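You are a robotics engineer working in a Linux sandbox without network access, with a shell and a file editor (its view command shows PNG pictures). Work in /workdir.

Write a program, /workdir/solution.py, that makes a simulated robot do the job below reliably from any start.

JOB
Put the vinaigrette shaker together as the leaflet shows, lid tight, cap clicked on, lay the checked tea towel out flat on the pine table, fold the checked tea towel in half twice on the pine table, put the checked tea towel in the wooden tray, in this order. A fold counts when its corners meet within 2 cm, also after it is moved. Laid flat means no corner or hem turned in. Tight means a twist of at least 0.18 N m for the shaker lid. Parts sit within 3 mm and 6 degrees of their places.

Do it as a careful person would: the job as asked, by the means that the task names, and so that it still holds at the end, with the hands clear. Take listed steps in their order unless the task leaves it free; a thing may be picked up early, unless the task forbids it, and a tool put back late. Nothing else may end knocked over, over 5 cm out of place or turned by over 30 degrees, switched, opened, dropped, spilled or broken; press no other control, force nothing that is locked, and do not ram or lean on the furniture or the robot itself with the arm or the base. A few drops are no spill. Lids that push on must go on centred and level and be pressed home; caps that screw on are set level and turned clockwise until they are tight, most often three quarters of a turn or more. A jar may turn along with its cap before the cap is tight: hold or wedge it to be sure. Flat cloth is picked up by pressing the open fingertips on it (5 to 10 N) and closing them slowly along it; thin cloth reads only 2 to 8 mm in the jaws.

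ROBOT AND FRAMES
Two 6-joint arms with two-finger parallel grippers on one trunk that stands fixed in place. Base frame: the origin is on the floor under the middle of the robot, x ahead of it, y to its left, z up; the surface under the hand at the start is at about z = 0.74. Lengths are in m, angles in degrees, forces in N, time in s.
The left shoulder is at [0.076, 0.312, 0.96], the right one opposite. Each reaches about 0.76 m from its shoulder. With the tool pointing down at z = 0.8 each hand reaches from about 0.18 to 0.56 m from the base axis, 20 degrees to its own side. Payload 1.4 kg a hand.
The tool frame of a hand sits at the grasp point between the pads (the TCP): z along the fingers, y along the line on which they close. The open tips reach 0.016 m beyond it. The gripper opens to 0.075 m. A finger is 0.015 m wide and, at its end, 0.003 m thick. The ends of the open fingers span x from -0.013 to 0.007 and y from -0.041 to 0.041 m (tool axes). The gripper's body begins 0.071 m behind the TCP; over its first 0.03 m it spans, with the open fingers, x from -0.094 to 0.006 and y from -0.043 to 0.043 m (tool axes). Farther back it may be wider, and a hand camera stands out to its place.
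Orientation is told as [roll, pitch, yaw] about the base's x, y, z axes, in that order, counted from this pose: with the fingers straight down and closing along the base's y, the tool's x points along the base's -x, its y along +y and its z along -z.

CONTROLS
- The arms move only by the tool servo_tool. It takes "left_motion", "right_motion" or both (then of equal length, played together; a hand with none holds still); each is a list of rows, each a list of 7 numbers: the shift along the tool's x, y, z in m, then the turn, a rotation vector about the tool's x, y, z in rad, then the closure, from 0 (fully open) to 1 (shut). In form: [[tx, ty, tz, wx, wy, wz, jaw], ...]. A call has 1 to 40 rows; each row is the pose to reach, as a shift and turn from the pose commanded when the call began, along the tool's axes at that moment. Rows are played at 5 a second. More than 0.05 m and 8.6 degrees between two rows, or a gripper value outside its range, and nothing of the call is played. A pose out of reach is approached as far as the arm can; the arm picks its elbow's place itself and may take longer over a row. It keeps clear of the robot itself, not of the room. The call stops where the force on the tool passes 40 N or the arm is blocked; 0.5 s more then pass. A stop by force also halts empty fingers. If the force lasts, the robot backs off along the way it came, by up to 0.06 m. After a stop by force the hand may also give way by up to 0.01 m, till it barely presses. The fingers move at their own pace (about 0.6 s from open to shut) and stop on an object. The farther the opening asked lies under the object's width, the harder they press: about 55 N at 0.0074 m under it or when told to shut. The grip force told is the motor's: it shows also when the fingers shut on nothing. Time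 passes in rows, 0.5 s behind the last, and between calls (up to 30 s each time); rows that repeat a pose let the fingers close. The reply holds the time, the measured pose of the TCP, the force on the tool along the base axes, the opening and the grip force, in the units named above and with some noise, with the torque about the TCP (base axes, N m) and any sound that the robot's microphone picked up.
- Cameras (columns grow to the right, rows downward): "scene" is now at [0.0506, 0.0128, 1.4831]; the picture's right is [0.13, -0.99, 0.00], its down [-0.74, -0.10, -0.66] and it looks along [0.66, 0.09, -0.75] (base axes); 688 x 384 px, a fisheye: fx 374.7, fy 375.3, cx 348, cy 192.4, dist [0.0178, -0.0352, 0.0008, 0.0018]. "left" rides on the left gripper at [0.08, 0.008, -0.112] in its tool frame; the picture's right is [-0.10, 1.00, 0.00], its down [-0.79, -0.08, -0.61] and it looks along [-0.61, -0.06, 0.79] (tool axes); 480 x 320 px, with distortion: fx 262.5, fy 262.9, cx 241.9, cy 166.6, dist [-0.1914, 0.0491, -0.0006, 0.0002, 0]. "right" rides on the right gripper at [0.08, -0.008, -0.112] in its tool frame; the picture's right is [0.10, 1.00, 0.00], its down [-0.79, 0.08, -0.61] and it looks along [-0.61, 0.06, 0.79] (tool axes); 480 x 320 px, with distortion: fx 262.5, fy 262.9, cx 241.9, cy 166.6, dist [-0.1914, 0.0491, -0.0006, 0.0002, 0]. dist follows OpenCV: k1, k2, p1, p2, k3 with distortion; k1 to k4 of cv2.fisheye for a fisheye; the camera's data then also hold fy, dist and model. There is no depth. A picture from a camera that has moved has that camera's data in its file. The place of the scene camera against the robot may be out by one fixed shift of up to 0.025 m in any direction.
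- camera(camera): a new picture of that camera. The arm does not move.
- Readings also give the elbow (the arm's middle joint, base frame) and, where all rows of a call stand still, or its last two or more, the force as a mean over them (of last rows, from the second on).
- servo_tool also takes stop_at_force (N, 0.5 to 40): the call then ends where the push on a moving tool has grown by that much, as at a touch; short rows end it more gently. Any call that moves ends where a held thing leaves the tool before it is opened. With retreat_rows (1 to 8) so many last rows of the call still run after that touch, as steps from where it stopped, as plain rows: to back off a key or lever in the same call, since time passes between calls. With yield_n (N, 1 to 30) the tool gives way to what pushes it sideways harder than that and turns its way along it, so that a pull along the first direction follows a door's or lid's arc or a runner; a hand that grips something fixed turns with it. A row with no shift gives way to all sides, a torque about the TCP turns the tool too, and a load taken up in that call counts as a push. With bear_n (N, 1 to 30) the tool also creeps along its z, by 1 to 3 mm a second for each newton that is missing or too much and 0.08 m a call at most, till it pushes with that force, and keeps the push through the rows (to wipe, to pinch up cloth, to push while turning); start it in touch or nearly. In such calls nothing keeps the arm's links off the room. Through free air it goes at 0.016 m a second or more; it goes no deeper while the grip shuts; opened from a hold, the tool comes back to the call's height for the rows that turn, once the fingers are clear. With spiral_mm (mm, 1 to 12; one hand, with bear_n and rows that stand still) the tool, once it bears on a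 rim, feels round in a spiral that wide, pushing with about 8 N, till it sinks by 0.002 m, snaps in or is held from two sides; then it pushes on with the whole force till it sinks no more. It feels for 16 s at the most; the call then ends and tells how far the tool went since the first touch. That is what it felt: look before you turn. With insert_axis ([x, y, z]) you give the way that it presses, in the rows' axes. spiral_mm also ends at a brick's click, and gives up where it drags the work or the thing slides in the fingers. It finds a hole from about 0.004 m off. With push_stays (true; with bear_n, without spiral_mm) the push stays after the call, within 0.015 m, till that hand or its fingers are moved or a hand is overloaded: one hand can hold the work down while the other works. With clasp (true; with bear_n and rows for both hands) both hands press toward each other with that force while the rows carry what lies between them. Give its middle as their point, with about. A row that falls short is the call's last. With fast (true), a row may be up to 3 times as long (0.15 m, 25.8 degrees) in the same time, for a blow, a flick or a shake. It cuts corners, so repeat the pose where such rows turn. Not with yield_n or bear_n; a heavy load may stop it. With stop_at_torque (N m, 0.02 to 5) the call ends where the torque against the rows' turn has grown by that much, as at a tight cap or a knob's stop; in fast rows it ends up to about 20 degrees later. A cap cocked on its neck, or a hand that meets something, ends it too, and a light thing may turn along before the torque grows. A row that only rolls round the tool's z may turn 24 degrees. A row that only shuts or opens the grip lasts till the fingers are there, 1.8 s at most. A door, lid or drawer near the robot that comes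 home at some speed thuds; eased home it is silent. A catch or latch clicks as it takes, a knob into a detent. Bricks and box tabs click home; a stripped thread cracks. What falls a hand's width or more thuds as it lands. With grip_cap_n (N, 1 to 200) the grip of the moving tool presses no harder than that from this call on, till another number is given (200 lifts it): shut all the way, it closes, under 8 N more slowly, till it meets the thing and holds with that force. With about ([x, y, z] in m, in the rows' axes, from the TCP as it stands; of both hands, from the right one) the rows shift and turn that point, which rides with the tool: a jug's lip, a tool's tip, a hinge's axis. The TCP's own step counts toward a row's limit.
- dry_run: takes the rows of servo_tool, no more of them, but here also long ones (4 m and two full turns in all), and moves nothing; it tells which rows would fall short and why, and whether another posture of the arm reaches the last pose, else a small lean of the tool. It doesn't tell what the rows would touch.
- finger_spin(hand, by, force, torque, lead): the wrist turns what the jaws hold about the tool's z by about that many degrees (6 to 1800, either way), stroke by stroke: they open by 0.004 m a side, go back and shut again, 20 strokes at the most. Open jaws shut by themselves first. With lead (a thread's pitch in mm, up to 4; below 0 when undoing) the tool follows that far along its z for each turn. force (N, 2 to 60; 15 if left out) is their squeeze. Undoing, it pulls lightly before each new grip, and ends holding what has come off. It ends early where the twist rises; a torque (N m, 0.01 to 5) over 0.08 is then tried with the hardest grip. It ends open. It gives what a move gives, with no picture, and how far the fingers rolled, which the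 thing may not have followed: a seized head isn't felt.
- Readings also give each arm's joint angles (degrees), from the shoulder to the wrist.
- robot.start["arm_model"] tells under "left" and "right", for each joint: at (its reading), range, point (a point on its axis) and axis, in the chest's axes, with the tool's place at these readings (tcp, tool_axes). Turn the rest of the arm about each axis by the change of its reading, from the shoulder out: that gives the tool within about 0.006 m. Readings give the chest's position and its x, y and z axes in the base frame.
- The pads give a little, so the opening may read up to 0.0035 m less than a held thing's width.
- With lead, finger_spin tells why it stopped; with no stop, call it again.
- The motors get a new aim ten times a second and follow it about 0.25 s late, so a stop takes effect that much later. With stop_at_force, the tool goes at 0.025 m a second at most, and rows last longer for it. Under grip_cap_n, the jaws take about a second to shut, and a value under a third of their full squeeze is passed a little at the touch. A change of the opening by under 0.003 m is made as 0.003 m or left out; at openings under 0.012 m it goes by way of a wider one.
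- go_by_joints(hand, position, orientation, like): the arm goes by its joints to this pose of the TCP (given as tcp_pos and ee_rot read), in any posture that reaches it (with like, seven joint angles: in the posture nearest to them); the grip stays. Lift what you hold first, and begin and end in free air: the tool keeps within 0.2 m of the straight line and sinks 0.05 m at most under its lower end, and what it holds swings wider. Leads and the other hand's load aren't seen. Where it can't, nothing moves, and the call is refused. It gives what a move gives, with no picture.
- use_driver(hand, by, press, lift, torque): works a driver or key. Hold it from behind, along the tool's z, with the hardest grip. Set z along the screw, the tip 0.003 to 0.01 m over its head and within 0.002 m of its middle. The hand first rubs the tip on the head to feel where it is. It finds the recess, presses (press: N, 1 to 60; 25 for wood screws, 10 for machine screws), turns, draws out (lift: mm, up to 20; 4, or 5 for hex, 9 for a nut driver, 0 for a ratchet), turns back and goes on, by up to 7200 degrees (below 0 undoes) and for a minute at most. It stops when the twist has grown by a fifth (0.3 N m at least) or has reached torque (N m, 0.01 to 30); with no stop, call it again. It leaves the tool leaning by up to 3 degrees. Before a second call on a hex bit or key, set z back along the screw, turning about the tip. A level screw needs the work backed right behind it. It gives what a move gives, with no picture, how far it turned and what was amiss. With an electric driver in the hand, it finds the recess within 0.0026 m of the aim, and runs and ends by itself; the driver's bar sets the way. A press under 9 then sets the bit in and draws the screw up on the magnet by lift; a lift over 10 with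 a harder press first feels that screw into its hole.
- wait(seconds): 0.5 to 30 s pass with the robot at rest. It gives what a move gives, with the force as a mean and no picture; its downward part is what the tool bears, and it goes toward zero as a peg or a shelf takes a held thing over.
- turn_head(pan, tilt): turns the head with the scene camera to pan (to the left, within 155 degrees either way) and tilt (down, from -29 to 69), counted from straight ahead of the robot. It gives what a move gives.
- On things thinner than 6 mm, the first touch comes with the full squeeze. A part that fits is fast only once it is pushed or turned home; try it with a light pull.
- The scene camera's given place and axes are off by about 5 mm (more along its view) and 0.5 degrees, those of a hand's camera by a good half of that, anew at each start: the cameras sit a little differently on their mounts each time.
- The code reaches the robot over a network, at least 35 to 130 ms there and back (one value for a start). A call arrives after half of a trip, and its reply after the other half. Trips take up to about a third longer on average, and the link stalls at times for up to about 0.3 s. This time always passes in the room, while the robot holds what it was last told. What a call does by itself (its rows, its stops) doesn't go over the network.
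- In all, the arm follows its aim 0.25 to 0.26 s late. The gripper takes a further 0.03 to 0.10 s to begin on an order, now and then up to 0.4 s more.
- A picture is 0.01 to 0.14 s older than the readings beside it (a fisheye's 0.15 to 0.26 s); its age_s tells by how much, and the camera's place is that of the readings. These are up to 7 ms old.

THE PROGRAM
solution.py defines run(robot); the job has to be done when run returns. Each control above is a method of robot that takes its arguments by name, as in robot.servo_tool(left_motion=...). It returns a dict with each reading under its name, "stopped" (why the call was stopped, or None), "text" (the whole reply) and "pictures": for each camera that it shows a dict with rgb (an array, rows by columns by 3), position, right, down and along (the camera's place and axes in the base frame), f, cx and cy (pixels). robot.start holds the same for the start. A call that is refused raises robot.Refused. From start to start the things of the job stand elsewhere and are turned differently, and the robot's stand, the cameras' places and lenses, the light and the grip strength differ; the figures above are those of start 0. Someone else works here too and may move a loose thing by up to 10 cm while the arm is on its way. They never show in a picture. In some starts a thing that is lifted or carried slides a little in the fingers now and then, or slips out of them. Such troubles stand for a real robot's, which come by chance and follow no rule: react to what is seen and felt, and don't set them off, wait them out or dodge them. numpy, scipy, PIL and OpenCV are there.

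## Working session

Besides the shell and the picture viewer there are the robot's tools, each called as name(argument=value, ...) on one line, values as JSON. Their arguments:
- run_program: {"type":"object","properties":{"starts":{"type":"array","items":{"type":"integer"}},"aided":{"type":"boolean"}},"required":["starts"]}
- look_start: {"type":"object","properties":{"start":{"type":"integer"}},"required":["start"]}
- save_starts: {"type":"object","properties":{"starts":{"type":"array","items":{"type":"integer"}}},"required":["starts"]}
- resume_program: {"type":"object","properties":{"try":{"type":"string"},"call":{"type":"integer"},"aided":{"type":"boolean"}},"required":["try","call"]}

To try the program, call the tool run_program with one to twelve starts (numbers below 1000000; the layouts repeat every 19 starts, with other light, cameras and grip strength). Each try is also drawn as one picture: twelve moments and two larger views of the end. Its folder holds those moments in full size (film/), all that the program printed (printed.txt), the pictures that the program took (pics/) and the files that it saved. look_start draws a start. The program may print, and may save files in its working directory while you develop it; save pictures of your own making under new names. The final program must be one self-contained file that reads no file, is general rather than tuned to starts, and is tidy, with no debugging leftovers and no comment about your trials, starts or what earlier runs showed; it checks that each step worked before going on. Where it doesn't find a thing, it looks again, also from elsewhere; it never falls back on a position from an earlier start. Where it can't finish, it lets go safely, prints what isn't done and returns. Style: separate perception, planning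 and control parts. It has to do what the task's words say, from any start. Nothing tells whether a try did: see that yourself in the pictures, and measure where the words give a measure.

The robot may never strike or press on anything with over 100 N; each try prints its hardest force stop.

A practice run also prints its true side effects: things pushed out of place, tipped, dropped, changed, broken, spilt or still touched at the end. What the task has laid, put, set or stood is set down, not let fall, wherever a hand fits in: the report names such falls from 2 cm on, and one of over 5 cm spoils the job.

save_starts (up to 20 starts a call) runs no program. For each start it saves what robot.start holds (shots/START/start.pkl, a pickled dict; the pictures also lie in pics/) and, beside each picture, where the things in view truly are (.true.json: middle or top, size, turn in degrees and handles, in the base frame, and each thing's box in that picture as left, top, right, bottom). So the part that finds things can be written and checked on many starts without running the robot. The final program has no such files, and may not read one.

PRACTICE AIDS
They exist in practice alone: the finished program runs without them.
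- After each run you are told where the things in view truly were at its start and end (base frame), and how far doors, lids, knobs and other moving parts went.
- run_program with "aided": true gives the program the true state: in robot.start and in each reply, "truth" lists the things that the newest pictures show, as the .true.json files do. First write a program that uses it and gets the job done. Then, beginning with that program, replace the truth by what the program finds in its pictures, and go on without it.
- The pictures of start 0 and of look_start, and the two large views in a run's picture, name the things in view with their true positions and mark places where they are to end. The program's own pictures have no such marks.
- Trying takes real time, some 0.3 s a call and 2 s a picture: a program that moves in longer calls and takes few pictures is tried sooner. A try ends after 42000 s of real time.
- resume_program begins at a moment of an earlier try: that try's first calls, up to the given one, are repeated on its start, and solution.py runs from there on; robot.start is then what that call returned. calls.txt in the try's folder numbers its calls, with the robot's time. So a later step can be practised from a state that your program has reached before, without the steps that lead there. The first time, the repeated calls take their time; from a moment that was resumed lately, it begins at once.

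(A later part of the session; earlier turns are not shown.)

```bash
cd /workdir/dev; python3 - <<'E'
from ed import *
F='32_cloth_planning.py'
cut(F,'def plan_carry(arms, ways):','def footing','')
sub(F,'''def plan_stations(arms, tracks):
    """A pose for each of {arm: [Station]}."""
    routes, postures = {arm: [] for arm in tracks}, {arm: arm.goal for arm in arms}''','''def plan_carry(arms, ways):
    """The poses along {arm: [Station]}."""
    tracks, routes, postures = subdivided(ways), {arm: [] for arm in ways}, {arm: arm.goal for arm in arms}''')
F='60_towel.py'
cut(F,'    def lift(self):','    def stretch','')
sub(F,'''        self.lift()
''','''        self.carry({arm: [replace(station_of(arm), point=at_height(fingertips(arm), max(fingertips(arm)[2], TABLE + 0.12)))]
                    for arm in self.rig.arms}, hold=0)
''')
E
sed -n 128,146p src/32_cloth_planning.py; grep -nE "square|TROUBLE|Traceback|line " ../runs/139_start225/trace.txt | tail -12 | cut -c1-330; cat g6.py | head -30; cat fake.py
```

```text
    return unpacked(least_squares(residuals, start, bounds=(low, high), x_scale=10, ftol=1e-3, max_nfev=25).x)


def plan_carry(arms, ways):
    """The poses along {arm: [Station]}."""
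    tracks, routes, postures = subdivided(ways), {arm: [] for arm in ways}, {arm: arm.goal for arm in arms}
    for stations in zip(*tracks.values()):
        postures = plan_postures(postures, dict(zip(tracks, stations)))
        for arm, station in zip(tracks, stations):
            routes[arm].append(arm.chain.true_pose(postures[arm], arm.errors))
            if norm(routes[arm][-1].to_base(TIPS) - station.point) > 0.03:
                raise Trouble(f"the {arm.name} arm does not reach {np.round(station.point, 2)}")
    return routes


def footing(layout, point, margin=0.008):
    """The point on the table, or on the board where that lies within a margin."""
    return at_height(point, TABLE + BOARD_HEIGHT * (layout.board.distance(point) < margin))

301:[565] square [115, 84] -77 [[-12 3] [9 -5] [5 0]] z [1 3 4 21] max 25
312:[580] square [13, -2] -5 [[-13 2] [9 -5] [5 0]] z [1 3 3 21] max 26
314:[580] TROUBLE 1204 a pose is out of the right arm's reach ['take_crease', 'travel', 'follow']
319:[586] square [13, -3] -5 [[-13 2] [9 -5] [5 0]] z [1 3 3 21] max 26
321:[586] TROUBLE 1212 a pose is out of the right arm's reach ['take_crease', 'travel', 'follow']
326:[592] square [13, -3] -5 [[-13 2] [9 -5] [5 0]] z [1 3 3 21] max 26
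328:[592] TROUBLE 1220 a pose is out of the right arm's reach ['take_crease', 'travel', 'follow']
388:[665] TROUBLE 1441 the towel's lowest corner is out of reach ['trail']
from fake import *
def setup(run,cp,cls):
    rig=FakeRig(run,cp); layout,parts=rig.extra[:2]; job=cls(rig,layout,parts.values()); sol_dev.PARTS[0]=parts; job.phase=vec(0.01,0.01)
    rig.view=[v for v in rig.L['views'] if v.fisheye and v.call<=rig.L['states'][cp][0]][-1]; sol_dev.TRUTH.update(rig.view.truth); rig.room=job.room; return rig,job
g=vars(sol_dev); exec(open('y0.py').read(),g); exec(open(sys.argv[1]).read(),g)
if __name__=='__main__':
    rig,j=setup('136_start190','FirstFold430',Spreader); set_layers()
    for side in (1,-1): print(j.lay_again(j.survey(),side),rig.rows); park(rig)
    rig,j=setup('136_start204','laid612',FirstFold); Sheet.imbalance=lambda *a:0
    try: j.fold(j.measure(0))
    except Untidy as e: print(e,rig.rows)
    print([l for l in LOG['lines'] if 'exp1' in l or 'shake' in l])
    rig,j=setup('136_start190','SecondFold470',SecondFold); g['find_mouth']=lambda v,guess,y:guess
    try: j.fold(j.measure(0))
    except Untidy as e: print(e,rig.rows)
    rig,j=setup('136_start190','Stower538',Stower); s=j.measure(0)
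    try: j.check_corners(s,'x',np.array([s.corner(-1,-1).tip]))
    except Untidy as e: print(e)
    for r in ('136_start190','136_start192','136_start204','136_start203'):
        rig=FakeRig(r,'fit_cap'); lay=rig.extra[0]; room=Room(lay,[],False); t=lay.tray
        for p,y in ((t.at(-0.12,0.09),t.yaw-45),(vec(0.32,lane(lay)[0]+0.17,TABLE),45)):
            P=plan_look(rig.right,p,y,room); print(r,p,P.p,round(yaw_of(P)),lean_of(P).round(),P.to_base(rig.right.mount.p)-p)
"""A kinematic stand-in that replays one scene picture, to catch plain errors in motion code."""
from env import *
class FakeRig(Rig):
    def __init__(s,run,cp='cal'):
        s.L=load_log(run); st=unplain(pickle.loads(s.L['states'][cp][1])); s.arms,s.scene_error,s.extra=st; s.left,s.right=s.arms; s.sounds=[]; s.time=0; s.rows=0; sol_dev.RIG[0]=s; s.views=[]; s.room=None; s.worst=1
    def call(s,name,**a):
        for k,m in a.items():
            if k.endswith('_motion'):
                m=np.array([[0]*7]+m); n=len(m)-1; f=3 if a.get('fast') else 1
                assert n<=40 and np.linalg.norm(np.diff(m[:,:3],axis=0),axis=1).max()<=0.05*f,(n,np.diff(m[:,:3],axis=0))
        s.rows+=n
        return {}
    def _ended_early(s,reply,arms,options=()):
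        for a in arms: a.q=a.goal.copy(); a.opening=max(a.gap,0.004); a.force=-a.load*1.2
        return False
    def play(s,tracks,**o):
        if s.room:
            for a,steps in tracks.items():
                for st in steps:
                    P=a.chain.true_pose(st.q,a.errors); c=s.room.distance(P.to_base(gripper_points(st.gap)))
                    if c<0.005: print('  close',a.name,P.p,round(c,3)); break
        return Rig.play(s,tracks,**o)
    def look(s,arm=None): return s.view
def body_gap(arm,q): return body_gaps(arm.chain.balls(q)).min()
def guard_play(s,tracks,**o):
    n=len(next(iter(tracks.values()))); g=[arm_gap(s.arms,{a:a.chain.true_pose(tracks[a][k].q,a.errors) for a in tracks}) for k in range(n)]; b=[body_gap(a,st.q) for a in tracks for st in tracks[a]]
    if min(g)<0.028 or min(b)<0.003: print('  guard',round(min(g),3),np.argmin(g),n,round(min(b),3),[tracks[a][-1] and a.chain.forward(tracks[a][-1].q).p for a in tracks])
    return _play(s,tracks,**o)
_play=FakeRig.play; FakeRig.play=guard_play
```

```bash
cd /workdir/dev; python3 build.py z4.py; cat > g8.py <<'E'
from env import *
import os
if not os.path.exists('/tmp/lay.pkl'):
    out={}
    for d in sorted(glob.glob('/workdir/runs/13[679]_*'))[::-1]:
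        r=d.split('/')[-1]; n=int(r[9:])%19
        if n in out: continue
        L=load_log(r,False); ks=[k for k in L['states'] if k.startswith('laid')]
        if ks: S=unplain(pickle.loads(L['states'][ks[0]][1])); out[n]=(r,ks[0],L['states'][ks[0]][1])
    pickle.dump(out,open('/tmp/lay.pkl','wb'))
LAY={n:(r,k,unplain(pickle.loads(b))) for n,(r,k,b) in pickle.load(open('/tmp/lay.pkl','rb')).items()}
if __name__=='__main__':
  for n in sorted(LAY):
    r,k,S=LAY[n]; right=S[0][1]; lay=S[2][0]; t=lay.tray
    x,y,_=t.at(0,TRAY_SIZE[1]/2+0.12+0.0875); ms=[]
    for dy,dx,dyaw in itertools.product((-0.02,0,0.02),(-0.02,0,0.02),(-9,0,9)):
        p=Slab(vec(max(x,0.295)+dx,y+dy),t.yaw-90+dyaw,QUARTERED); inward=-heading(p.yaw); way=rotation(UP*25)@inward
        st=scooping(p.at(p.size[0]/2,0)-way*0.025+inward*0.01,p.yaw+90,0.04)
        ms.append([right.margin(q) for q in (st,st.raised(0.04),overhead(right,st.raised(0.04)),st.shifted(way*0.03))])
    sp=plan_spread(lay)
    print(n,t.centre.round(2),round(t.yaw),round(x,3),np.min(ms,0).round(),np.round(ms[13]),'board',mm(sp.distance(lay.board.outline(0.01)[0]).min()),'tray',mm(sp.distance(t.outline(0.01)[0]).min()),'bx',lay.board.centre.round(2),round(lay.board.yaw),'far',round(sp.centre[0]+room_beyond(lay,sp),3))
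E
timeout 280 python3 g8.py; grep -n "def overhead" -A14 src/30_planning.py; grep -n "def leant_into_reach" -A16 src/30_planning.py
```

```text
0 [ 0.35 -0.47] -1 0.352 [ 5.  1.  5. 12.] [24. 19.  6. 30.] board -2 tray 26 bx [0.35 0.25] -2 far 0.601
1 [ 0.32 -0.44] -9 0.372 [15. 11.  6. 22.] [36. 31.  9. 43.] board -19 tray 25 bx [0.4  0.27] -7 far 0.615
2 [ 0.32 -0.36] -7 0.358 [29. 24.  5. 35.] [40. 40. 22. 39.] board -57 tray 22 bx [0.36 0.3 ] -3 far 0.615
3 [ 0.35 -0.47] 0 0.35 [ 3. -1.  5. 11.] [22. 17.  7. 28.] board 1 tray 30 bx [0.35 0.25] 0 far 0.609
4 [ 0.34 -0.47] 1 0.339 [ 7.  3.  5. 14.] [25. 20.  6. 31.] board -6 tray 28 bx [0.35 0.25] 0 far 0.585
5 [ 0.33 -0.44] -8 0.38 [ 4. -0.  5. 12.] [27. 22.  7. 34.] board -1 tray 30 bx [0.36 0.29] -4 far 0.615
6 [ 0.35 -0.48] -18 0.45 [-5. -8.  5.  7.] [26. 21.  7. 33.] board 4 tray 30 bx [0.35 0.28] -7 far 0.615
7 [ 0.33 -0.41] -11 0.39 [15. 11.  6. 22.] [38. 33. 11. 42.] board -46 tray 19 bx [0.31 0.28] -10 far 0.612
8 [ 0.34 -0.5 ] -8 0.38 [ 9.  4.  5. 16.] [28. 22.  6. 34.] board 20 tray 27 bx [0.36 0.26] 2 far 0.615
9 [ 0.32 -0.37] -1 0.329 [27. 22.  6. 33.] [42. 41. 18. 41.] board -24 tray 24 bx [0.35 0.34] -7 far 0.615
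10 [ 0.35 -0.5 ] 4 0.322 [ 8.  4.  5. 15.] [23. 18.  7. 30.] board 15 tray 29 bx [0.35 0.25] 0 far 0.615
11 [ 0.31 -0.47] -5 0.341 [18. 13.  6. 25.] [35. 29.  7. 42.] board -13 tray 27 bx [0.36 0.25] 4 far 0.615
12 [ 0.34 -0.46] 7 0.304 [ 9.  4.  5. 15.] [25. 19.  7. 31.] board -34 tray 25 bx [0.36 0.25] -2 far 0.581
13 [ 0.32 -0.38] 10 0.268 [16. 12.  5. 23.] [35. 29.  7. 41.] board -15 tray 26 bx [0.35 0.35] 0 far 0.613
14 [ 0.32 -0.51] 0 0.317 [ 3. -2.  5. 10.] [19. 14.  7. 25.] board -32 tray 25 bx [0.36 0.18] -3 far 0.615
15 [ 0.35 -0.48] 12 0.284 [ 1. -3.  5.  8.] [16. 11.  6. 22.] board 3 tray 27 bx [0.34 0.27] 11 far 0.61
16 [ 0.34 -0.54] 10 0.278 [-5. -9.  5.  3.] [ 9.  4.  8. 15.] board -53 tray 23 bx [0.35 0.15] -1 far 0.589
17 [ 0.35 -0.45] 14 0.268 [-4. -9.  5.  3.] [12.  7.  5. 18.] board -52 tray 20 bx [0.36 0.25] 0 far 0.613
18 [ 0.35 -0.56] 15 0.265 [ 0. -4.  5.  8.] [12.  8.  5. 19.] board -36 tray 22 bx [0.36 0.15] 0 far 0.615
111:def overhead(arm, pose, height=OVERHEAD):
112-    """The pose, raised to a height at which the hand passes over everything."""
113-    raised = Pose(at_height(pose.p, max(pose.p[2], height)), pose.R)
114-    return leant_into_reach(arm, raised) or reaching(arm, raised.p)
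115-
116-
117-def parking(arm):
118-    return Pose(vec(0.2, 0.5 * arm.side, 1.0), tool_axes(40 * arm.side, 10))
119-
120-
121-def board_viewpoints(arm, board):
122-    """Poses, high over the parts, from which a hand's camera sees the board in varied ways."""
123-    x, y = board.centre
124-    if arm.side > 0:
125-        places = [(0.24, y + 0.02, 0.94, 0), (x - 0.02, y + 0.09, 0.94, -80), (0.44, y - 0.02, 0.95, -110),
91:def leant_into_reach(arm, pose, margin=5, about=None):
92-    """The pose, leant about its TCP or another point no more than it takes for the arm to reach it; or None."""
93-    side = np.cross(heading(arm.outward(pose.p)), UP)
94-    for lean in sorted(range(-39, 121, 3), key=abs):
95-        leant = pose.turned(rotation(side * lean), pose.p if about is None else about)
96-        if arm.margin(leant) > margin:
97-            return leant
98-    return None
99-
100-
101-def reaching(arm, point, yaw=None, lean=0.0):
102-    """A pose at a point, as near to this yaw and outward lean as the arm can do."""
103-    out = arm.outward(point)
104-    yaw = out if yaw is None else out + np.clip(wrap(yaw - out), -100, 100)
105-    pose = leant_into_reach(arm, Pose(vec(point), tool_axes(yaw, lean, out)))
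106-    if pose is None:
107-        raise Trouble(f"the {arm.name} arm does not reach {np.round(point, 2)}")
```

```bash
cd /workdir/dev; grep -n "board" src/2[346]*.py src/3*.py src/5*.py | grep -v '"""' | cut -c1-190; sed -n '/^class Layout/,$p' src/23_layout.py; grep -n "def find_board" -A22 src/23_layout.py
```

```text
src/23_layout.py:17:def towel_mask(view, grid, white_ground, board=None, z=TABLE + 0.002):
src/23_layout.py:20:    Over `white_ground` only its red tells it from the rest; over the cells of the `board`, its warmer white too.
src/23_layout.py:30:    if board is not None and (board & lit & ~grown(body, reach)).sum() > 50 and body.any():
src/23_layout.py:31:        levels = np.median(blue[board & lit & ~grown(body, reach)]), np.percentile(blue[body], 90)
src/23_layout.py:32:        white_ground = white_ground & ~(board & (blue < np.mean(levels)) & (levels[0] > levels[1] + 0.07))
src/23_layout.py:41:    def __init__(self, view, board, tray):
src/23_layout.py:42:        self.board, self.tray = board, tray
src/23_layout.py:49:        on_board = board.distance(points) < 0.008
src/23_layout.py:50:        towel = towel_mask(view, WORKTOP, on_board | (points[..., 0] > 0.6))
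src/23_layout.py:58:            BOARD_HEIGHT * (board.distance(points) < 0),
src/23_layout.py:77:        edge = self.board.distance(points)
src/24_parts.py:116:        on_board = cv2.resize(layout.board.distance(ground), red.shape[::-1]) < 0
src/24_parts.py:118:        tint = -colours.red - np.median(-colours.red[on_board]) if on_board.any() else 0
src/24_parts.py:119:        glass = np.where(on_board, tint / 0.08, colours.cloth / 0.45) * (teal < 0.3)
src/24_parts.py:127:        self.blind["glass"] = robot | cluttered | grown(on_board, 5) & ~grown(on_board, -5)
src/24_parts.py:235:def support_under(part, board):
src/24_parts.py:238:        on_board = max(board.distance(part.at(share * part.kind.height)) for share in (0.17, 0.67)) < 0
src/24_parts.py:240:        on_board = part.tilt < 7 and board.distance(part.middle) < 0.6 * part.kind.rings[0][0]
src/24_parts.py:241:    return TABLE + BOARD_HEIGHT * on_board
src/24_parts.py:249:def fit_resting(part, shots, board, reaches=(9, 6, 4, 3)):
src/24_parts.py:251:    free = 25.0 if abs(board.distance(part.middle)) < part.kind.radius + 0.01 or part.tilt > 7 else 3.0
src/24_parts.py:255:    return fit_part(part, shots, vec(5, 5, 5, free, free), (3, 2), support_under(part, board))
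src/24_parts.py:268:def fit_any_way(part, shots, board):
src/24_parts.py:273:    kind, first = part.kind, fit_resting(part, shots, board)
src/24_parts.py:279:                guesses.append(resting(guess, at_height(guess.middle, support_under(guess, board))))
src/24_parts.py:280:    part, support = max([first] + [fit_resting(guess, shots, board) for guess in guesses], key=merit)
src/24_parts.py:393:def find_part(kind, shots, board, taken):
src/24_parts.py:403:        part, support = fit_any_way(part_at(kind, vec(SHELF.place(cell), z), axis), shots, board)
src/24_parts.py:419:        part = kind in kinds and find_part(kind, shots, layout.board, taken)
src/30_planning.py:61:        over = points[:, 2] - TABLE - BOARD_HEIGHT * (self.layout.board.distance(points) < 0)
src/30_planning.py:121:def board_viewpoints(arm, board):
src/30_planning.py:123:    x, y = board.centre
src/30_planning.py:139:def search_viewpoints(arm, board, wide):
src/30_planning.py:141:    y = board.centre[1]
src/30_planning.py:236:    edge, space = layout.board.distance(points), room.elbow_room(points)
src/30_planning.py:248:    left_of_board = points[:, 1] > room.layout.board.centre[1]
src/30_planning.py:249:    costs = costs + (0.7 if part.kind.tall else 2) * (points[:, 2] > TABLE) + 0.7 * left_of_board + 2 * norm((points - part.middle)[:, :2])
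src/30_planning.py:258:    return best(zip(costs + 20 * abs(room.layout.board.centre[1] + 0.24 - points[:, 1]), points))
src/30_planning.py:310:            level = len({room.layout.board.distance(goal.at(share * kind.height)) < 0.005 for share in (0, 0.5, 1)}) == 1
src/32_cloth_planning.py:11:    tray, board = (slab.outline(0.02)[0] for slab in (layout.tray, layout.board))
src/32_cloth_planning.py:14:        wants = (3 * (0.03 - spread.distance(tray).min()), 0.025 - spread.distance(board).min(),
src/32_cloth_planning.py:29:    return layout.tray.corners()[:, 1].max(), layout.board.corners()[:, 1].min()
src/32_cloth_planning.py:145:    return at_height(point, TABLE + BOARD_HEIGHT * (layout.board.distance(point) < margin))
src/50_job.py:35:    board, tray = find_board(overview), find_tray(overview)
src/50_job.py:36:    if board is None or tray is None:
src/50_job.py:37:        raise Trouble("the board or the tray is not to be seen")
src/50_job.py:38:    fit = Calibration(rig.arms, board, tray)
src/50_job.py:42:        for pose, slab in tour + [(pose, fit.BOARD) for pose in board_viewpoints(arm, board)]:
src/50_job.py:49:    keep("fit", rig.arms, board, tray)  #DBG
src/52_shaker.py:36:            for pose in search_viewpoints(self.arm, self.layout.board, wide):
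src/52_shaker.py:50:            part, support = fit_any_way(guess, self.shots_of(guess), self.layout.board)
class Layout:
    """What stays put on the table, as maps on the WORKTOP grid."""

    def __init__(self, view, board, tray):
        self.board, self.tray = board, tray
        colours, points = Colours(view), WORKTOP.points(TABLE)
        cloth = view.from_above(colours.cloth, WORKTOP)
        lit = view.from_above(colours.brightness, WORKTOP) > 0.35
        pine = grown(grown(lit & (cloth < 0.45), -3), 3)
        rows = pine[(points[:, 0, 0] > 0.2) & (points[:, 0, 0] < 0.6)].mean(0) > 0.15
        self.table = convex_hull(np.tile(rows, (len(points), 1)))
        on_board = board.distance(points) < 0.008
        towel = towel_mask(view, WORKTOP, on_board | (points[..., 0] > 0.6))
        paper = grown(grown(lit & (cloth > 0.7) & self.table & (points[..., 0] > 0.56) & ~grown(towel, 1), -9), 9)
        self.leaflet = convex_hull(largest_piece(paper)) if paper.sum() > 300 else points[..., 0] > 0.62
        self.leaflet = convex_hull(self.leaflet | np.roll(self.leaflet, 2, 0) & (points[..., 0] > 0.6))
        self.heap = towel_mask(view, WORKTOP, np.ones(WORKTOP.shape, bool))
        self.bare = self.table & ~self.leaflet & (tray.distance(points) > 0)
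        self.bare[[0, -1]] = self.bare[:, [0, -1]] = False
        self.heights = np.maximum.reduce([
            BOARD_HEIGHT * (board.distance(points) < 0),
            TRAY_HEIGHT * (abs(tray.distance(points) + 0.003) < 0.008),
            np.minimum(3.2 * WORKTOP.cell * ndimage.distance_transform_edt(self.leaflet) + 0.03, 0.27) * self.leaflet])

    def follow_tray(self, view):
        """Takes note of the tray's new place if it has been moved."""
        tray = find_tray(view)
        trace("tray?", tray and (mm(tray.centre - self.tray.centre), round(tray.yaw - self.tray.yaw)))  #DBG
        if tray and (norm(tray.centre - self.tray.centre) > 0.03 or abs(tray.yaw - self.tray.yaw) > 8):
            self.tray = tray

    @staticmethod
    def at(points, image):
        """The values of a WORKTOP map under these points."""
        cells = np.moveaxis(WORKTOP.cells(points), -1, 0)
        return ndimage.map_coordinates(image.astype(np.float32), cells, order=0, mode="nearest")

    def towel(self, view, grid):
        points = grid.points(0)
        edge = self.board.distance(points)
        white = (edge < 0.005) | (self.at(points, grown(self.leaflet, 1) | ~self.table) > 0)
        return towel_mask(view, grid, white, edge < -0.004)
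```

```bash
cd /workdir/dev; cat src/52_shaker.py
```

```text
def holds(arm, kind):
    """Whether the opening is that of fingers which have a proper hold of this kind of part."""
    least, most = (0.023, 0.0276) if kind is CAP else (1.6 * kind.radius - 0.003, 2 * kind.radius + 0.004)
    return least < arm.opening < most


class PartHandler:
    """Finds, carries and sets down the shaker's parts with the left hand."""

    def __init__(self, rig, layout, views):
        self.rig, self.arm, self.layout = rig, rig.left, layout
        self.parts = find_parts((BOTTLE, STRAINER, LID, CAP), views, layout)
        self.held, self.taken_at = None, None

    def room(self, *without):
        return Room(self.layout, [part for kind, part in self.parts.items() if kind not in without])

    def shot(self):
        return Cues(self.rig.look(self.arm), self.layout)

    def shots_of(self, part):
        shots = []
        for pose in close_viewpoints(self.arm, part, self.room()):
            self.rig.travel(self.arm, pose, hold=3, gap=WIDEST)
            shots.append(self.shot())
        return shots

    def search(self, kind):
        """Yields where a part may be: where it was, then what views from near the board suggest, then views from all over."""
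        if kind in self.parts:
            yield self.parts.pop(kind)
        views, known = [], [part for part in self.parts.values() if part.pose.p[2] < TABLE + 0.05]
        for wide in (False, True):
            for pose in search_viewpoints(self.arm, self.layout.board, wide):
                self.rig.travel(self.arm, pose, hold=3)
                views.append(self.rig.look(self.arm))
            park(self.rig, self.arm)
            views.append(self.rig.look())
            for _ in range(4 if wide else 1):
                if part := find_parts([kind], views, self.layout, known).get(kind):
                    known.append(part)
                    yield part

    def locate(self, kind):
        """Measures a loose part from close by, and searches for it if it is not where it was."""
        fits = []
        for guess in self.search(kind):
            part, support = fit_any_way(guess, self.shots_of(guess), self.layout.board)
            trace("located", kind.name, support, part.middle, part.tilt, verdict(part))  #DBG
            fits.append((-support if support > 0.8 * kind.doubt else math.inf, part))
            if support > kind.doubt:
                break
        if (part := best(fits)) is None:
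            raise Trouble(f"the {kind.name} is not to be found")
        self.parts[kind] = part
        return part

    def grasp(self, kind, pose):
        """Takes hold of a part with the tool at this pose, after a last look at it."""
        rig, arm, part = self.rig, self.arm, self.parts[kind]
        if pose is None:
            raise Trouble(f"there is no way to take the {kind.name}")
        rig.travel(arm, pose.raised(0.04), hold=3, gap=gap_for(kind))
        spread = vec(4, 4, 4 if 60 < part.tilt < 120 else 2 if kind is SHAKER else 0.5, 1, 1)
        seen, support = fit_part(part, [self.shot()], spread, (8, 5, 3, 2))
        shift = at_height(seen.middle - part.middle, 0) * (support > 0.55 * kind.doubt)
        trace("last look", support, (seen.middle - part.middle) * 1000)  #DBG
        if support < (0.35 if part.fallen else 0.55 if part.tilt > 10 else 0.7) * kind.doubt or norm(shift) > 0.01:
            raise Trouble(f"the {kind.name} is no longer where it was")
        pose = pose.shifted(shift)
        rig.straight({arm: pose.raised(0.006)}, pace=0.012)
        rig.settle({arm: pose.raised(0.006)}, within=0.0025)
        rig.straight({arm: pose}, least=3)
        grip = grip_on(part, arm.pose.shifted(-shift))
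        rig.grip([arm], 2 * kind.radius, rows=7, hold=0, grip_cap_n=GRASPS[kind].force)
        rig.grip([arm], 0, hold=5)
        trace("gripped", arm.opening, (arm.pose.p - pose.p) * 1000)  #DBG
        if not holds(arm, kind):
            self.let_go(kind)
            raise Trouble(f"the {kind.name} is not in the fingers as it should be")
        self.held, self.taken_at = Part(kind, grip), pose
        del self.parts[kind]

    def pick(self, kind, pose):
        self.grasp(kind, pose)
        self.rig.straight({self.arm: self.arm.target.raised(0.04)}, pace=0.012)

    def in_hand(self, hand=None):
        return Part(self.held.kind, (hand or self.arm.pose).then(self.held.pose))

    def measure_held(self, shot):
        """Brings the place of the held part in the fingers up to date."""
        part = self.in_hand(shot.view.hand)
        seen, support = fit_held(part, shot)
        trace("held", support, shot.view.hand.to_local(seen.middle) * 1000, angle_between(seen.axis, part.axis), verdict(seen))  #DBG
        if support > 0.7 * part.kind.doubt:
            self.held = Part(part.kind, shot.view.hand.inverse().then(seen.pose))

    def carry(self, goal, target=None, roll=None):
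        """Brings the held part over its goal, which lies on the part `target` if one is given.

        Looks at both there and returns the tool's pose that sets it down.
        """
        kind, room = self.held.kind, self.room(target.kind) if target else self.room()
        pose = None
        for rise in (0.06 if target else 0.03, None):
            pose = plan_placing(self.arm, self.held.pose, goal, room, roll) or (None if target else pose)
            if pose is None:
                raise Trouble(f"there is no way to set the {kind.name} down")
            if rise is None:
                return pose
            roll = self.arm.joints_for(pose)[5]
            self.rig.travel(self.arm, overhead(self.arm, pose, pose.p[2] + rise), hold=3)
            shot = self.shot()
            self.measure_held(shot)
            if target:
                shot.hide(self.in_hand(shot.view.hand))
                seen, support = fit_part(target, [shot], vec(3, 3, 0.3, 0.1, 0.1), (8, 5, 3, 2))
                shift = at_height(seen.middle - target.middle, 0)
                trace("target", support, shift * 1000, verdict(seen))  #DBG
                if support < 0.6 * target.kind.doubt or norm(shift) > 0.01:
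                    raise Trouble(f"the {target.kind.name} is no longer where it was")
                goal = Part(kind, goal.pose.shifted(shift))

    def lower(self, pose, force, above=0.012):
        """Goes down through a pose till the tool bears on something. Returns its height over the pose."""
        rig, arm = self.rig, self.arm
        rig.straight({arm: pose.raised(above)}, pace=0.012)
        rig.settle({arm: pose.raised(above)})
        for height in np.arange(above - 0.004, -0.02, -0.004):
            rig.straight({arm: pose.raised(height)}, pace=0.004, free=False)
            if arm.force[2] > force:
                break
        trace("lowered", (arm.pose.p - pose.p) * 1000, arm.force)  #DBG
        return arm.pose.p[2] - pose.p[2]

    def push(self, force):
        """Presses straight down from where the tool bears."""
        arm = self.arm
        here = arm.target.raised(arm.pose.p[2] - arm.target.p[2]) if not arm.load.any() else arm.target
        self.rig.follow({arm: [here]}, push={arm: -UP * force}, least=4)
        if (lacking := force - arm.force[2]) > 4:
            self.rig.follow({arm: [here]}, push={arm: -UP * (force + min(lacking, 10))}, least=2, free=False)
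        trace("pushed", (arm.pose.p - here.p) * 1000, arm.force)  #DBG

    def slip_on(self, pose, above):
        """Lowers the held part over a neck; where it catches on the rim, tries a little aside."""
        for ahead, aside in ((0, 0), (1, 0), (-1, 0), (0, 1), (0, -1)):
            shift = at_height(pose.R @ vec(ahead, aside, 0), 0) * 0.0025
            if self.lower(pose.shifted(shift), 5, above) < 0.006:
                return
        raise Trouble(f"the {self.held.kind.name} catches on the rim")

    def let_go(self, kind):
        rig, arm = self.rig, self.arm
        if self.held:
            self.parts[kind], self.held = self.in_hand(), None
        rig.relax(arm)
        rig.grip([arm], gap_for(kind), rows=3)
        rig.straight({arm: leant_into_reach(arm, arm.target.backed(0.03).raised(0.015), 1) or arm.target}, pace=0.012)

    def put(self, goal, roll=None):
        """Sets the held part down on the table or the board."""
        self.lower(self.carry(goal, roll=roll), 4)
        part = self.in_hand()
        self.let_go(goal.kind)
        self.parts[goal.kind] = resting(part if goal.fallen else part_at(goal.kind, part.middle), at_height(part.middle, goal.surface()[:, 2].min()))

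    def upright(self, kind):
        """Measures a loose part, and first stands it up if it has fallen."""
        for _ in range(5):
            part = self.locate(kind)
            if not part.fallen:
                return part
            move = plan_raising(self.arm, part, self.room(kind))
            self.pick(kind, move and move.grasp)
            self.put(move.goal, self.arm.joints_for(move.placing)[5])
        raise Trouble(f"the {kind.name} does not stay upright")

    def put_back(self):
        """Sets the held part down on a free place: upright if that can be done, else as it was taken."""
        kind, room = self.held.kind, self.room()
        self.rig.travel(self.arm, overhead(self.arm, self.arm.target))
        try:
            self.put(standing(kind, next(sites(self.arm, room, self.in_hand()))))
        except Dropped:
            raise
        except Trouble:
            self.rig.travel(self.arm, self.taken_at.raised(0.03))
            self.lower(self.taken_at, 4)
            self.let_go(kind)


class ShakerJob(PartHandler):
    """Assembles the shaker; the right hand holds the bottle for the last twist."""

    TIGHT = 0.28

    def steps(self):
        return self.insert_strainer, self.start_lid, self.tighten_lid, self.fit_cap

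    def free_hands(self):
        """Sets down whatever is held, so that a step can be begun again."""
        with contextlib.suppress(Trouble):
            if self.rig.right.gap < WIDEST:
                self.release_bottle()
        for _ in range(2):
            with contextlib.suppress(Trouble):
                if self.held:
                    self.rig.grip([self.arm], 0, hold=5)
                if self.held and holds(self.arm, self.held.kind):
                    self.put_back()
        self.held = None
        withdraw(self.rig)

    def base(self, kind, leeway=math.inf):
        """The bottle with what is on it so far, standing level and freshly measured.

        It is moved to a good site if that is more than `leeway` off, or if it stands in the way to a fallen part.
        """
        for _ in range(3):
            base, room = self.upright(kind), self.room(kind)
            site = plan_stand(self.arm, room) if kind is SHAKER else next(sites(self.arm, room, base))
            if leeway < math.inf and any(part.fallen and norm((part.middle - base.middle)[:2]) < 0.1 for part in self.parts.values()):
                leeway = 0.02
            if base.tilt < 5 and norm(base.pose.p - site) < leeway:
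                return base
            self.pick(kind, plan_grasp(self.arm, base, room))
            self.put(standing(kind, site))
            leeway = math.inf
        raise Trouble(f"the {kind.name} does not stand")

    def join(self, base, part, whole):
        """Takes note that a part has become one with its base."""
        del self.parts[base.kind], self.parts[part.kind]
        self.parts[whole] = standing(whole, at_height(part.pose.p, base.pose.p[2]))

    def bring(self, seat, target, roll=None):
        """Fetches a part and returns the tool's pose that seats it, with the part held over that."""
        part = self.upright(seat.kind)
        self.pick(seat.kind, plan_grasp(self.arm, part, self.room(seat.kind)))
        return self.carry(seat, target, roll)

    def inspect(self, seat):
        """The part that was fitted to this seat, with how far it lies off: sideways and upward."""
        self.parts.pop(seat.kind, None)
        part, support = fit_seated(seat, self.shots_of(seat))
        offset = part.middle - seat.middle
        trace("inspected", seat.kind.name, support, offset * 1000, part.tilt, verdict(part))  #DBG
        if support < 0.85 * seat.kind.doubt:
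            raise Trouble(f"the {seat.kind.name} is not on the shaker")
        self.parts[seat.kind] = part
        return part, norm(offset[:2]), offset[2]

    def press(self, part, force, gap):
        """Presses a fitted part with the fingertips, one of them on its higher side."""
        arm = self.arm
        out = arm.outward(part.top)
        yaw = out + wrap(bearing(part.axis) + 90 - out, 180) * (part.tilt > 3)
        pose = reaching(arm, part.top, yaw).backed(0.016)
        self.rig.travel(arm, pose.raised(0.025), gap=gap, grip_cap_n=10)
        self.lower(pose, 4)
        self.push(force)
        self.rig.relax(arm)
        self.rig.straight({arm: pose.raised(0.03)}, pace=0.012)

    def take_off(self, part):
        """Lifts off a part that sits askew, so that the step can be begun again."""
        self.pick(part.kind, plan_grasp(self.arm, part, self.room(part.kind, BOTTLE, SHAKER)))
        raise Trouble(f"the {part.kind.name} does not go home")

    def press_home(self, seat, forces, gap):
        for force in (*forces, None):
            part, aside, above = self.inspect(seat)
            if aside < 0.004 and above < (0.0018 if force else 0.0035) and part.tilt < 5:
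                return part
            if force is None or aside > 0.01:
                self.take_off(part)
            self.press(part, force, gap)

    def insert_strainer(self):
        bottle = self.base(BOTTLE, 0.02)
        seat = standing(STRAINER, bottle.at(STRAINER_SEAT))
        self.lower(self.bring(seat, bottle), 5, above=0.017)
        self.let_go(STRAINER)
        self.join(bottle, self.press_home(seat, (14, 20, 25), 0.026), OPEN_SHAKER)

    def stroke(self, angle):
        """Turns the held lid clockwise, pressed so that the bottle does not turn along."""
        rig, arm = self.rig, self.arm
        self.push(18)
        z0 = arm.pose.p[2]  #DBG
        rig.follow({arm: screwing(arm, self.in_hand(arm.target).middle, angle) or [arm.target]}, push={arm: -UP * 18})
        trace("stroke", (arm.pose.p[2] - z0) * 1000, arm.q[5], arm.force, arm.torque)  #DBG

    def run_down(self):
        self.stroke(2 * STROKE)
        self.let_go(self.held.kind)

    def start_lid(self):
        bottle = self.base(OPEN_SHAKER, 0.5)
        seat = standing(LID, bottle.at(LID_SEAT + 1.5 * THREAD_PITCH))
        self.slip_on(self.bring(seat, bottle, -STROKE), 0.024)
        for _ in range(3):
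            self.run_down()
            lid, _, above = self.inspect(seat)
            if above < 0.003 and lid.tilt < 6:
                return self.join(bottle, lid, SHAKER)
            self.grasp(LID, screwing_grasp(self.arm, seat.at(GRASPS[LID].height), -1))
            self.stroke(-2 * STROKE)
        raise Trouble("the lid sits cocked")

    def take_by_lid(self):
        point = self.base(SHAKER).at(GRASPS[SHAKER].height + 0.002)
        self.grasp(SHAKER, screwing_grasp(self.arm, point))

    def tighten_lid(self):
        """Runs the lid down, then lifts the shaker to where the right hand can hold the bottle."""
        rig, left, right = self.rig, self.rig.left, self.rig.right
        self.take_by_lid()
        self.run_down()
        self.take_by_lid()
        rig.straight({left: left.target.raised(0.04)}, pace=0.012)
        rig.travel(left, screwing_grasp(left, MEETING))
        hold = bottle_hold(right, self.in_hand())
        rig.follow({right: [hold.backed(0.07).raised(0.06), hold.backed(0.07)]}, gap=WIDEST)
        rig.straight({right: hold}, pace=0.015)
        rig.grip([right], 0, hold=7, grip_cap_n=40)
        trace("holding", right.opening, right.force, left.force, left.torque, right.torque)  #DBG
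        if not holds(right, BOTTLE):
            raise Trouble("the right hand has not got hold of the bottle")
        tight = any(self.twist(regrip) for regrip in (False, True, True))
        self.release_bottle()
        self.put(standing(SHAKER, plan_stand(left, self.room())))
        if not tight:
            raise Trouble("the lid does not come tight")

    def twist(self, regrip):
        """Turns the lid in small steps against the right hand. Tells whether both felt it come tight."""
        rig, left, right = self.rig, self.rig.left, self.rig.right
        if regrip:
            rig.grip([left], WIDEST, rows=2)
            rig.follow({left: screwing(left, self.in_hand(left.target).middle, -STROKE - left.q[5])})
            rig.grip([left], 0, hold=7)
        idle = np.array([left.torque[2], -right.torque[2]])
        while poses := screwing(left, self.in_hand(left.target).middle, 5):
            rig.follow({left: poses}, free=False)
            twist = np.array([left.torque[2], -right.torque[2]]) - idle
            trace("twist", left.q[5], twist, level=1 if twist.max() > 0.15 else 2)  #DBG
            if twist.min() > self.TIGHT:
                rig.follow({left: screwing(left, self.in_hand(left.target).middle, -4)}, free=False)
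                return True
        return False

    def release_bottle(self):
        rig, right = self.rig, self.rig.right
        rig.grip([right], WIDEST, rows=3)
        rig.straight({right: right.target.backed(0.07)}, pace=0.015)
        rig.follow({right: [right.target.raised(0.06), parking(right)]})

    def fit_cap(self):
        shaker = self.base(SHAKER, 0.15)
        seat = standing(CAP, shaker.at(CAP_SEAT))
        self.slip_on(self.bring(seat, shaker), 0.02)
        self.rig.sounds.clear()
        for force in (12, 18, 24, 30):
            clicked = self.clicked()
            self.push(force)
            if clicked:
                break
        self.let_go(CAP)
        cap, aside, above = self.inspect(seat)
        if aside < 0.004 and not self.clicked():
            self.press(cap, 33, 0.0)
            cap, aside, above = self.inspect(seat)
        if aside > 0.006 or max(aside, above) > 0.003 and not self.clicked():
            self.take_off(cap)
        self.join(shaker, cap, SHAKER)

    def clicked(self):
        return any("snap" in sound or "click" in sound for sound in self.rig.sounds)
```

```bash
cd /workdir/dev; sed -n 228,345p src/30_planning.py; sed -n '/^def fit_any_way/,/^def fit_held/p;/^def find_part(/,$p' src/24_parts.py; grep -n -A20 "^def find_board" src/2*.py | cut -d- -f3-; grep -n "^STRAINER\|^CAP\|^LID\|^BOTTLE\|^OPEN_SH\|^SHAKER" -A1 src/24_parts.py | cut -c1-220
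```

```text
        options.append((cost, pose))
    return best(options)


def free_places(arm, room, radius, clear):
    """Level places, in easy reach, for a foot of this radius, with their costs: `clear` off all else is best."""
    layout = room.layout
    points = Grid((0.27, 0.52), (-0.15, 0.55), 0.01).points(TABLE).reshape(-1, 3)
    edge, space = layout.board.distance(points), room.elbow_room(points)
    points[edge < 0, 2] += BOARD_HEIGHT
    reach = norm((points - arm.chain.base)[:, :2])
    usable = (abs(edge) > radius + 0.012) & (space > radius + 0.025) & (reach < 0.42) & (reach > 0.26)
    usable &= layout.at(points, grown(layout.bare, -22)) > 0
    costs = 40 * np.maximum(clear - space, 0) + 8 * abs(reach - 0.34)
    return points[usable], costs[usable]


def sites(arm, room, part):
    """A few places, the best first, on which to stand a part for the work: on the pine by choice, where it shows best."""
    points, costs = free_places(arm, room, BOTTLE.radius, 0.11)
    left_of_board = points[:, 1] > room.layout.board.centre[1]
    costs = costs + (0.7 if part.kind.tall else 2) * (points[:, 2] > TABLE) + 0.7 * left_of_board + 2 * norm((points - part.middle)[:, :2])
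    for _ in range(3):
        yield (site := points[np.argmin(costs)])
        costs = costs + 10 * (norm(points - site) < 0.08)


def plan_stand(arm, room):
    """Where the shaker is to end: beyond the board from where the towel will lie."""
    points, costs = free_places(arm, room, BOTTLE.radius, 0.11)
    return best(zip(costs + 20 * abs(room.layout.board.centre[1] + 0.24 - points[:, 1]), points))


def standing(kind, foot):
    return Part(kind, Pose(vec(foot), np.eye(3)))


@dataclass
class Move:
    """How a part is taken, how it is to lie afterward, and the tool's pose that sets it down so."""
    grasp: Pose
    goal: Part
    placing: Pose


def fallen_grasps(arm, part, room, pitches, wanted):
    """The usable (cost, grasp) choices across a fallen part, cheapest first.

    At a positive pitch the fingers point toward its foot.
    """
    kind, options = part.kind, []
    height = 0.07 if kind.tall else 0.013 if part.tilt < 120 else min(0.013, kind.height - 0.013)
    ways = [bearing(-part.axis)] if part.tilt < 170 else range(0, 360, 30)
    for pitch, way, side in itertools.product(pitches, ways, (0, 180)):
        pose = Pose(part.at(height), tool_axes(way + side, pitch, way)).backed(0 if kind.tall else 0.009)
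        options.append((grasp_cost(arm, pose, room, kind) + abs(pitch - wanted) / 20, pose))
    return sorted((option for option in options if option[0] < math.inf), key=lambda option: option[0])


def turned_in_hand(part, grasp, turn, place):
    """The part, taken with a grasp, turned by a rotation vector and set down on a place."""
    pose = grasp.then(grip_on(part, grasp))
    return resting(Part(part.kind, pose.turned(rotation(turn), pose.p)), place)


def raisings(arm, part, site, room):
    """The (cost, Move) choices that stand a fallen part on the site, or turn it at least a quarter toward that."""
    for cost, grasp in fallen_grasps(arm, part, room, range(30, 61, 5), 50)[:20]:
        for most in (105,) if part.kind.tall else (105, 97, 90) if part.kind is STRAINER else (105, 90, 78):
            goal = turned_in_hand(part, grasp, unit(np.cross(UP, grasp.R[:, 2])) * min(part.tilt, most), site)
            if placing := plan_placing(arm, grip_on(part, grasp), goal, room, step=20):
                yield cost + awkwardness(arm, placing, room, gap_for(part.kind)) + (105 - most) / 4, Move(grasp, goal, placing)
                break


def relayings(arm, part, site, room):
    """The (cost, Move) choices that lay a lying part where, and turn it so that, it is easily raised."""
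    kind, (points, costs) = part.kind, free_places(arm, room, 0.045, 0.1)
    for (cost, grasp), point in itertools.product(fallen_grasps(arm, part, room, range(-40, 41, 10), 0)[:3], points[np.argsort(costs)][:60:6]):
        for turn in (90, -90, 135, -135, 180):
            goal = turned_in_hand(part, grasp, UP * (arm.outward(point) + turn - bearing(part.axis)), point)
            placing = goal.pose.then(grip_on(part, grasp).inverse())
            level = len({room.layout.board.distance(goal.at(share * kind.height)) < 0.005 for share in (0, 0.5, 1)}) == 1
            if level and room.distance(goal.surface()) > 0.015 and awkwardness(arm, placing, room, gap_for(kind)) < 4:
                for later, _ in itertools.islice(raisings(arm, goal, site, room), 1):
                    yield cost + later, Move(grasp, goal, placing)


def plan_raising(arm, part, room):
    """The next Move toward standing a fallen part up, or None."""
    for site in sites(arm, room, part):
        options = list(raisings(arm, part, site, room))
        if not any(cost < (5 if part.kind.tall else 16 if part.tilt < 170 else math.inf) for cost, _ in options):
            options += [(cost + 1, move) for cost, move in itertools.islice(relayings(arm, part, site, room), 8 if part.kind.tall else 2)]
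        if options:
            return best(options)
    return None


STROKE, THREAD_PITCH = 105, 0.004
MEETING = vec(0.36, 0.22, 0.99)


def screwing_grasp(arm, point, way=1):
    """The pose at a point from which the wrist has its whole stroke to turn clockwise, or back if `way` is -1."""
    return reaching(arm, point, arm.outward(point) + way * STROKE)


def screwing(arm, centre, angle):
    """The poses that turn what the tool holds clockwise about an upright, as far as the arm can."""
    poses = []
    for turned in np.linspace(0, angle, math.ceil(abs(angle) / 5) + 1)[1:]:
        pose = arm.target.turned(rotation(-UP * turned), centre).raised(-THREAD_PITCH * max(turned, 0) / 360)
        if arm.margin(pose) < 3:
            break
        poses.append(pose)
    return poses

def fit_any_way(part, shots, board):
    """Like fit_resting, but tries the other ways in which the part can lie where the pictures leave a doubt."""
    def merit(fit):
        return fit[1] + 0.1 * any(shows_hollow(shot, fit[0]) for shot in shots) + 0.03 * (fit is first and kind.tall)

    kind, first = part.kind, fit_resting(part, shots, board)
    guesses = [part_at(kind, part.middle, -part.axis)] if kind.tall and part.fallen or kind is BOTTLE and first[1] < 0.42 else []
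    if kind is STRAINER or part.fallen or first[1] < (0.9 if kind is CAP else 0.75):
        for tilt, way in itertools.product(ATTITUDES.get(kind, ()), range(0, 360, 45)):
            if 0 < tilt < 170 or not way:
                guess = part_at(kind, first[0].middle, rotation(heading(way) * tilt) @ UP)
                guesses.append(resting(guess, at_height(guess.middle, support_under(guess, board))))
    part, support = max([first] + [fit_resting(guess, shots, board) for guess in guesses], key=merit)
    if kind is CAP and not 30 < part.tilt < 150 and all(gapes(shot, part) for shot in shots):
        part = part_at(kind, part.middle, rotation(heading(0) * 179) @ UP)
    return part, support


def fit_seated(seat, shots):
    """Fits a part that should be at its seat, and may have stayed on the rim beside it."""
    shifts = [np.zeros(3)] + [heading(way) * 0.012 + UP * 0.008 for way in range(0, 360, 60)]
    fits = [fit_part(Part(seat.kind, seat.pose.shifted(shift)), shots, vec(6, 6, 5, 10, 10)) for shift in shifts]
    return fits[0] if fits[0][1] > seat.kind.doubt else max(fits, key=lambda fit: fit[1])


def grip_on(part, hand):
    """A part's pose in the frame of a hand, once the flat pads have closed on it."""
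    axis, middle, across = unit(hand.R.T @ part.axis * (1, 0, 1)), hand.to_local(part.middle) * (1, 0, 1), vec(0, 1, 0)
    return Pose(middle - axis * part.kind.height / 2, np.c_[np.cross(across, axis), across, axis])


def fit_held(part, shot):
def find_part(kind, shots, board, taken):
    """Searches the views for a part, outside the cells `taken`. Returns it, or None."""
    layers = list(SCORES[kind](shots))
    scores = np.where(taken, -1, [layer[0] for layer in layers])
    best = (0.0, None)
    for _ in range(3):
        layer, *cell = np.unravel_index(scores.argmax(), scores.shape)
        score, (_, z, axis) = scores.max(), layers[layer]
        if score < max(0.15, best[0]):
            break
        part, support = fit_any_way(part_at(kind, vec(SHELF.place(cell), z), axis), shots, board)
        trace("find", kind.name, score, support, part.middle, part.tilt)  #DBG
        if support > 0.55 * kind.doubt and min(score, 1) * support > best[0]:
            best = (min(score, 1) * support, part)
        scores[:, norm(SHELF.points(0)[..., :2] - SHELF.place(cell)) < kind.radius] = -1
    return best[1]


def find_parts(kinds, views, layout, known=()):
    """The parts of these kinds that the views show, as {kind: part}."""
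    shots = [Cues(view, layout) for view in views]
    taken = layout.at(SHELF.points(0), grown(~layout.bare, 5) | layout.heap) > 0
    for part in known:
        taken |= grown(part.footprint(SHELF), 4)
    found = {}
    for kind in SCORES:
        part = kind in kinds and find_part(kind, shots, layout.board, taken)
        if part:
            found[kind] = part
            taken |= grown(part.footprint(SHELF), 4)
    return found
src/20_view.py:218:def find_board(view):
    """The white prep board, roughly, or None."""
    colours = Colours(view)
    lit = view.from_above((~colours.dark).astype(np.float32), WORKTOP, TABLE + 0.005)
    pale = view.from_above(colours.pale, WORKTOP, TABLE + 0.005)
    score, board = best_rectangle(lit * (pale > 0.6), lit * (pale < 0.4), WORKTOP, BOARD_SIZE, range(-90, 90, 3))
    return board if score > 0.7 else None


def find_tray(view):
    """The tray, which is darker and redder than the pine, roughly, or None."""
    colours = Colours(view)
    wood, redder, dark, dim = (view.from_above(image.astype(np.float32), WORKTOP, TABLE + TRAY_HEIGHT / 2) for image in (
        colours.cloth < 0.55, colours.red - 0.13 * np.minimum(colours.blue, 0) > 0.032, colours.dark, colours.dim))
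    floor = grown(grown(wood * redder > 0.5, -2), 3)
    tray = wood * np.maximum(np.clip(dim - 0.4, 0, 1) * (0.5 + 0.5 * grown(floor, 4)), floor)
    hidden = grown(grown(dark > 0.5, -3), 4)
    inside, outside = np.where(hidden, 0.8, tray), np.where(hidden, 0.6, 1 - tray)
    lengthwise, crosswise = (best_rectangle(inside, outside, WORKTOP, TRAY_SIZE, range(first, first + 90, 2)) for first in (-45, 45))
    score, tray = crosswise if crosswise[0] > lengthwise[0] + 0.12 else lengthwise
    trace("tray", score)  #DBG
40:BOTTLE = Kind("bottle", ((0.028, 0.0), (0.028, 0.092), (0.0245, 0.1), (0.0245, 0.12)),
41-              (("glass", ((0.027, 0.0), (0.027, 0.094)), ((0.024, 0.1), (0.024, 0.119))), ("line", ((0.025, 0.119),))), 0.3)
42:LID_OUTLINE = ("teal", ((0.0277, 0.001), (0.0285, 0.0235), (0.009, 0.038)))
43:LID = Kind("lid", ((0.0295, 0.0), (0.0295, 0.023), (0.0095, 0.029), (0.0095, 0.038)),
44-           (LID_OUTLINE, ("hole", ((0.0053, 0.0365),))), fallen=(LID_OUTLINE,), hollow=0.0255)
45:STRAINER = Kind("strainer", ((0.019, 0.0), (0.0245, 0.008), (0.0245, 0.014)), (("light", ((0.0243, 0.014),)),), holes=True,
46-                fallen=(("pale", ((0.019, 0.0), (0.0243, 0.011), (0.0243, 0.014))),), hollow=0.0165)
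47:CAP_RINGS = (0.0135, 0.0), (0.0135, 0.017)
48:CAP = Kind("cap", CAP_RINGS, (("light", ((0.013, 0.017),)),), aloft=(("plain", CAP_RINGS),), fallen=(("pale", CAP_RINGS),), hollow=0.0105)
49:STRAINER_SEAT, LID_SEAT, CAP_SEAT = 0.112, 0.103, 0.1295
50:OPEN_SHAKER = on_bottle("bottle with the strainer", STRAINER, STRAINER_SEAT)
51:SHAKER = on_bottle("shaker", LID, LID_SEAT)
52-HOLE_CIRCLE, HOLE_RADIUS = 0.0105, 0.0025
```

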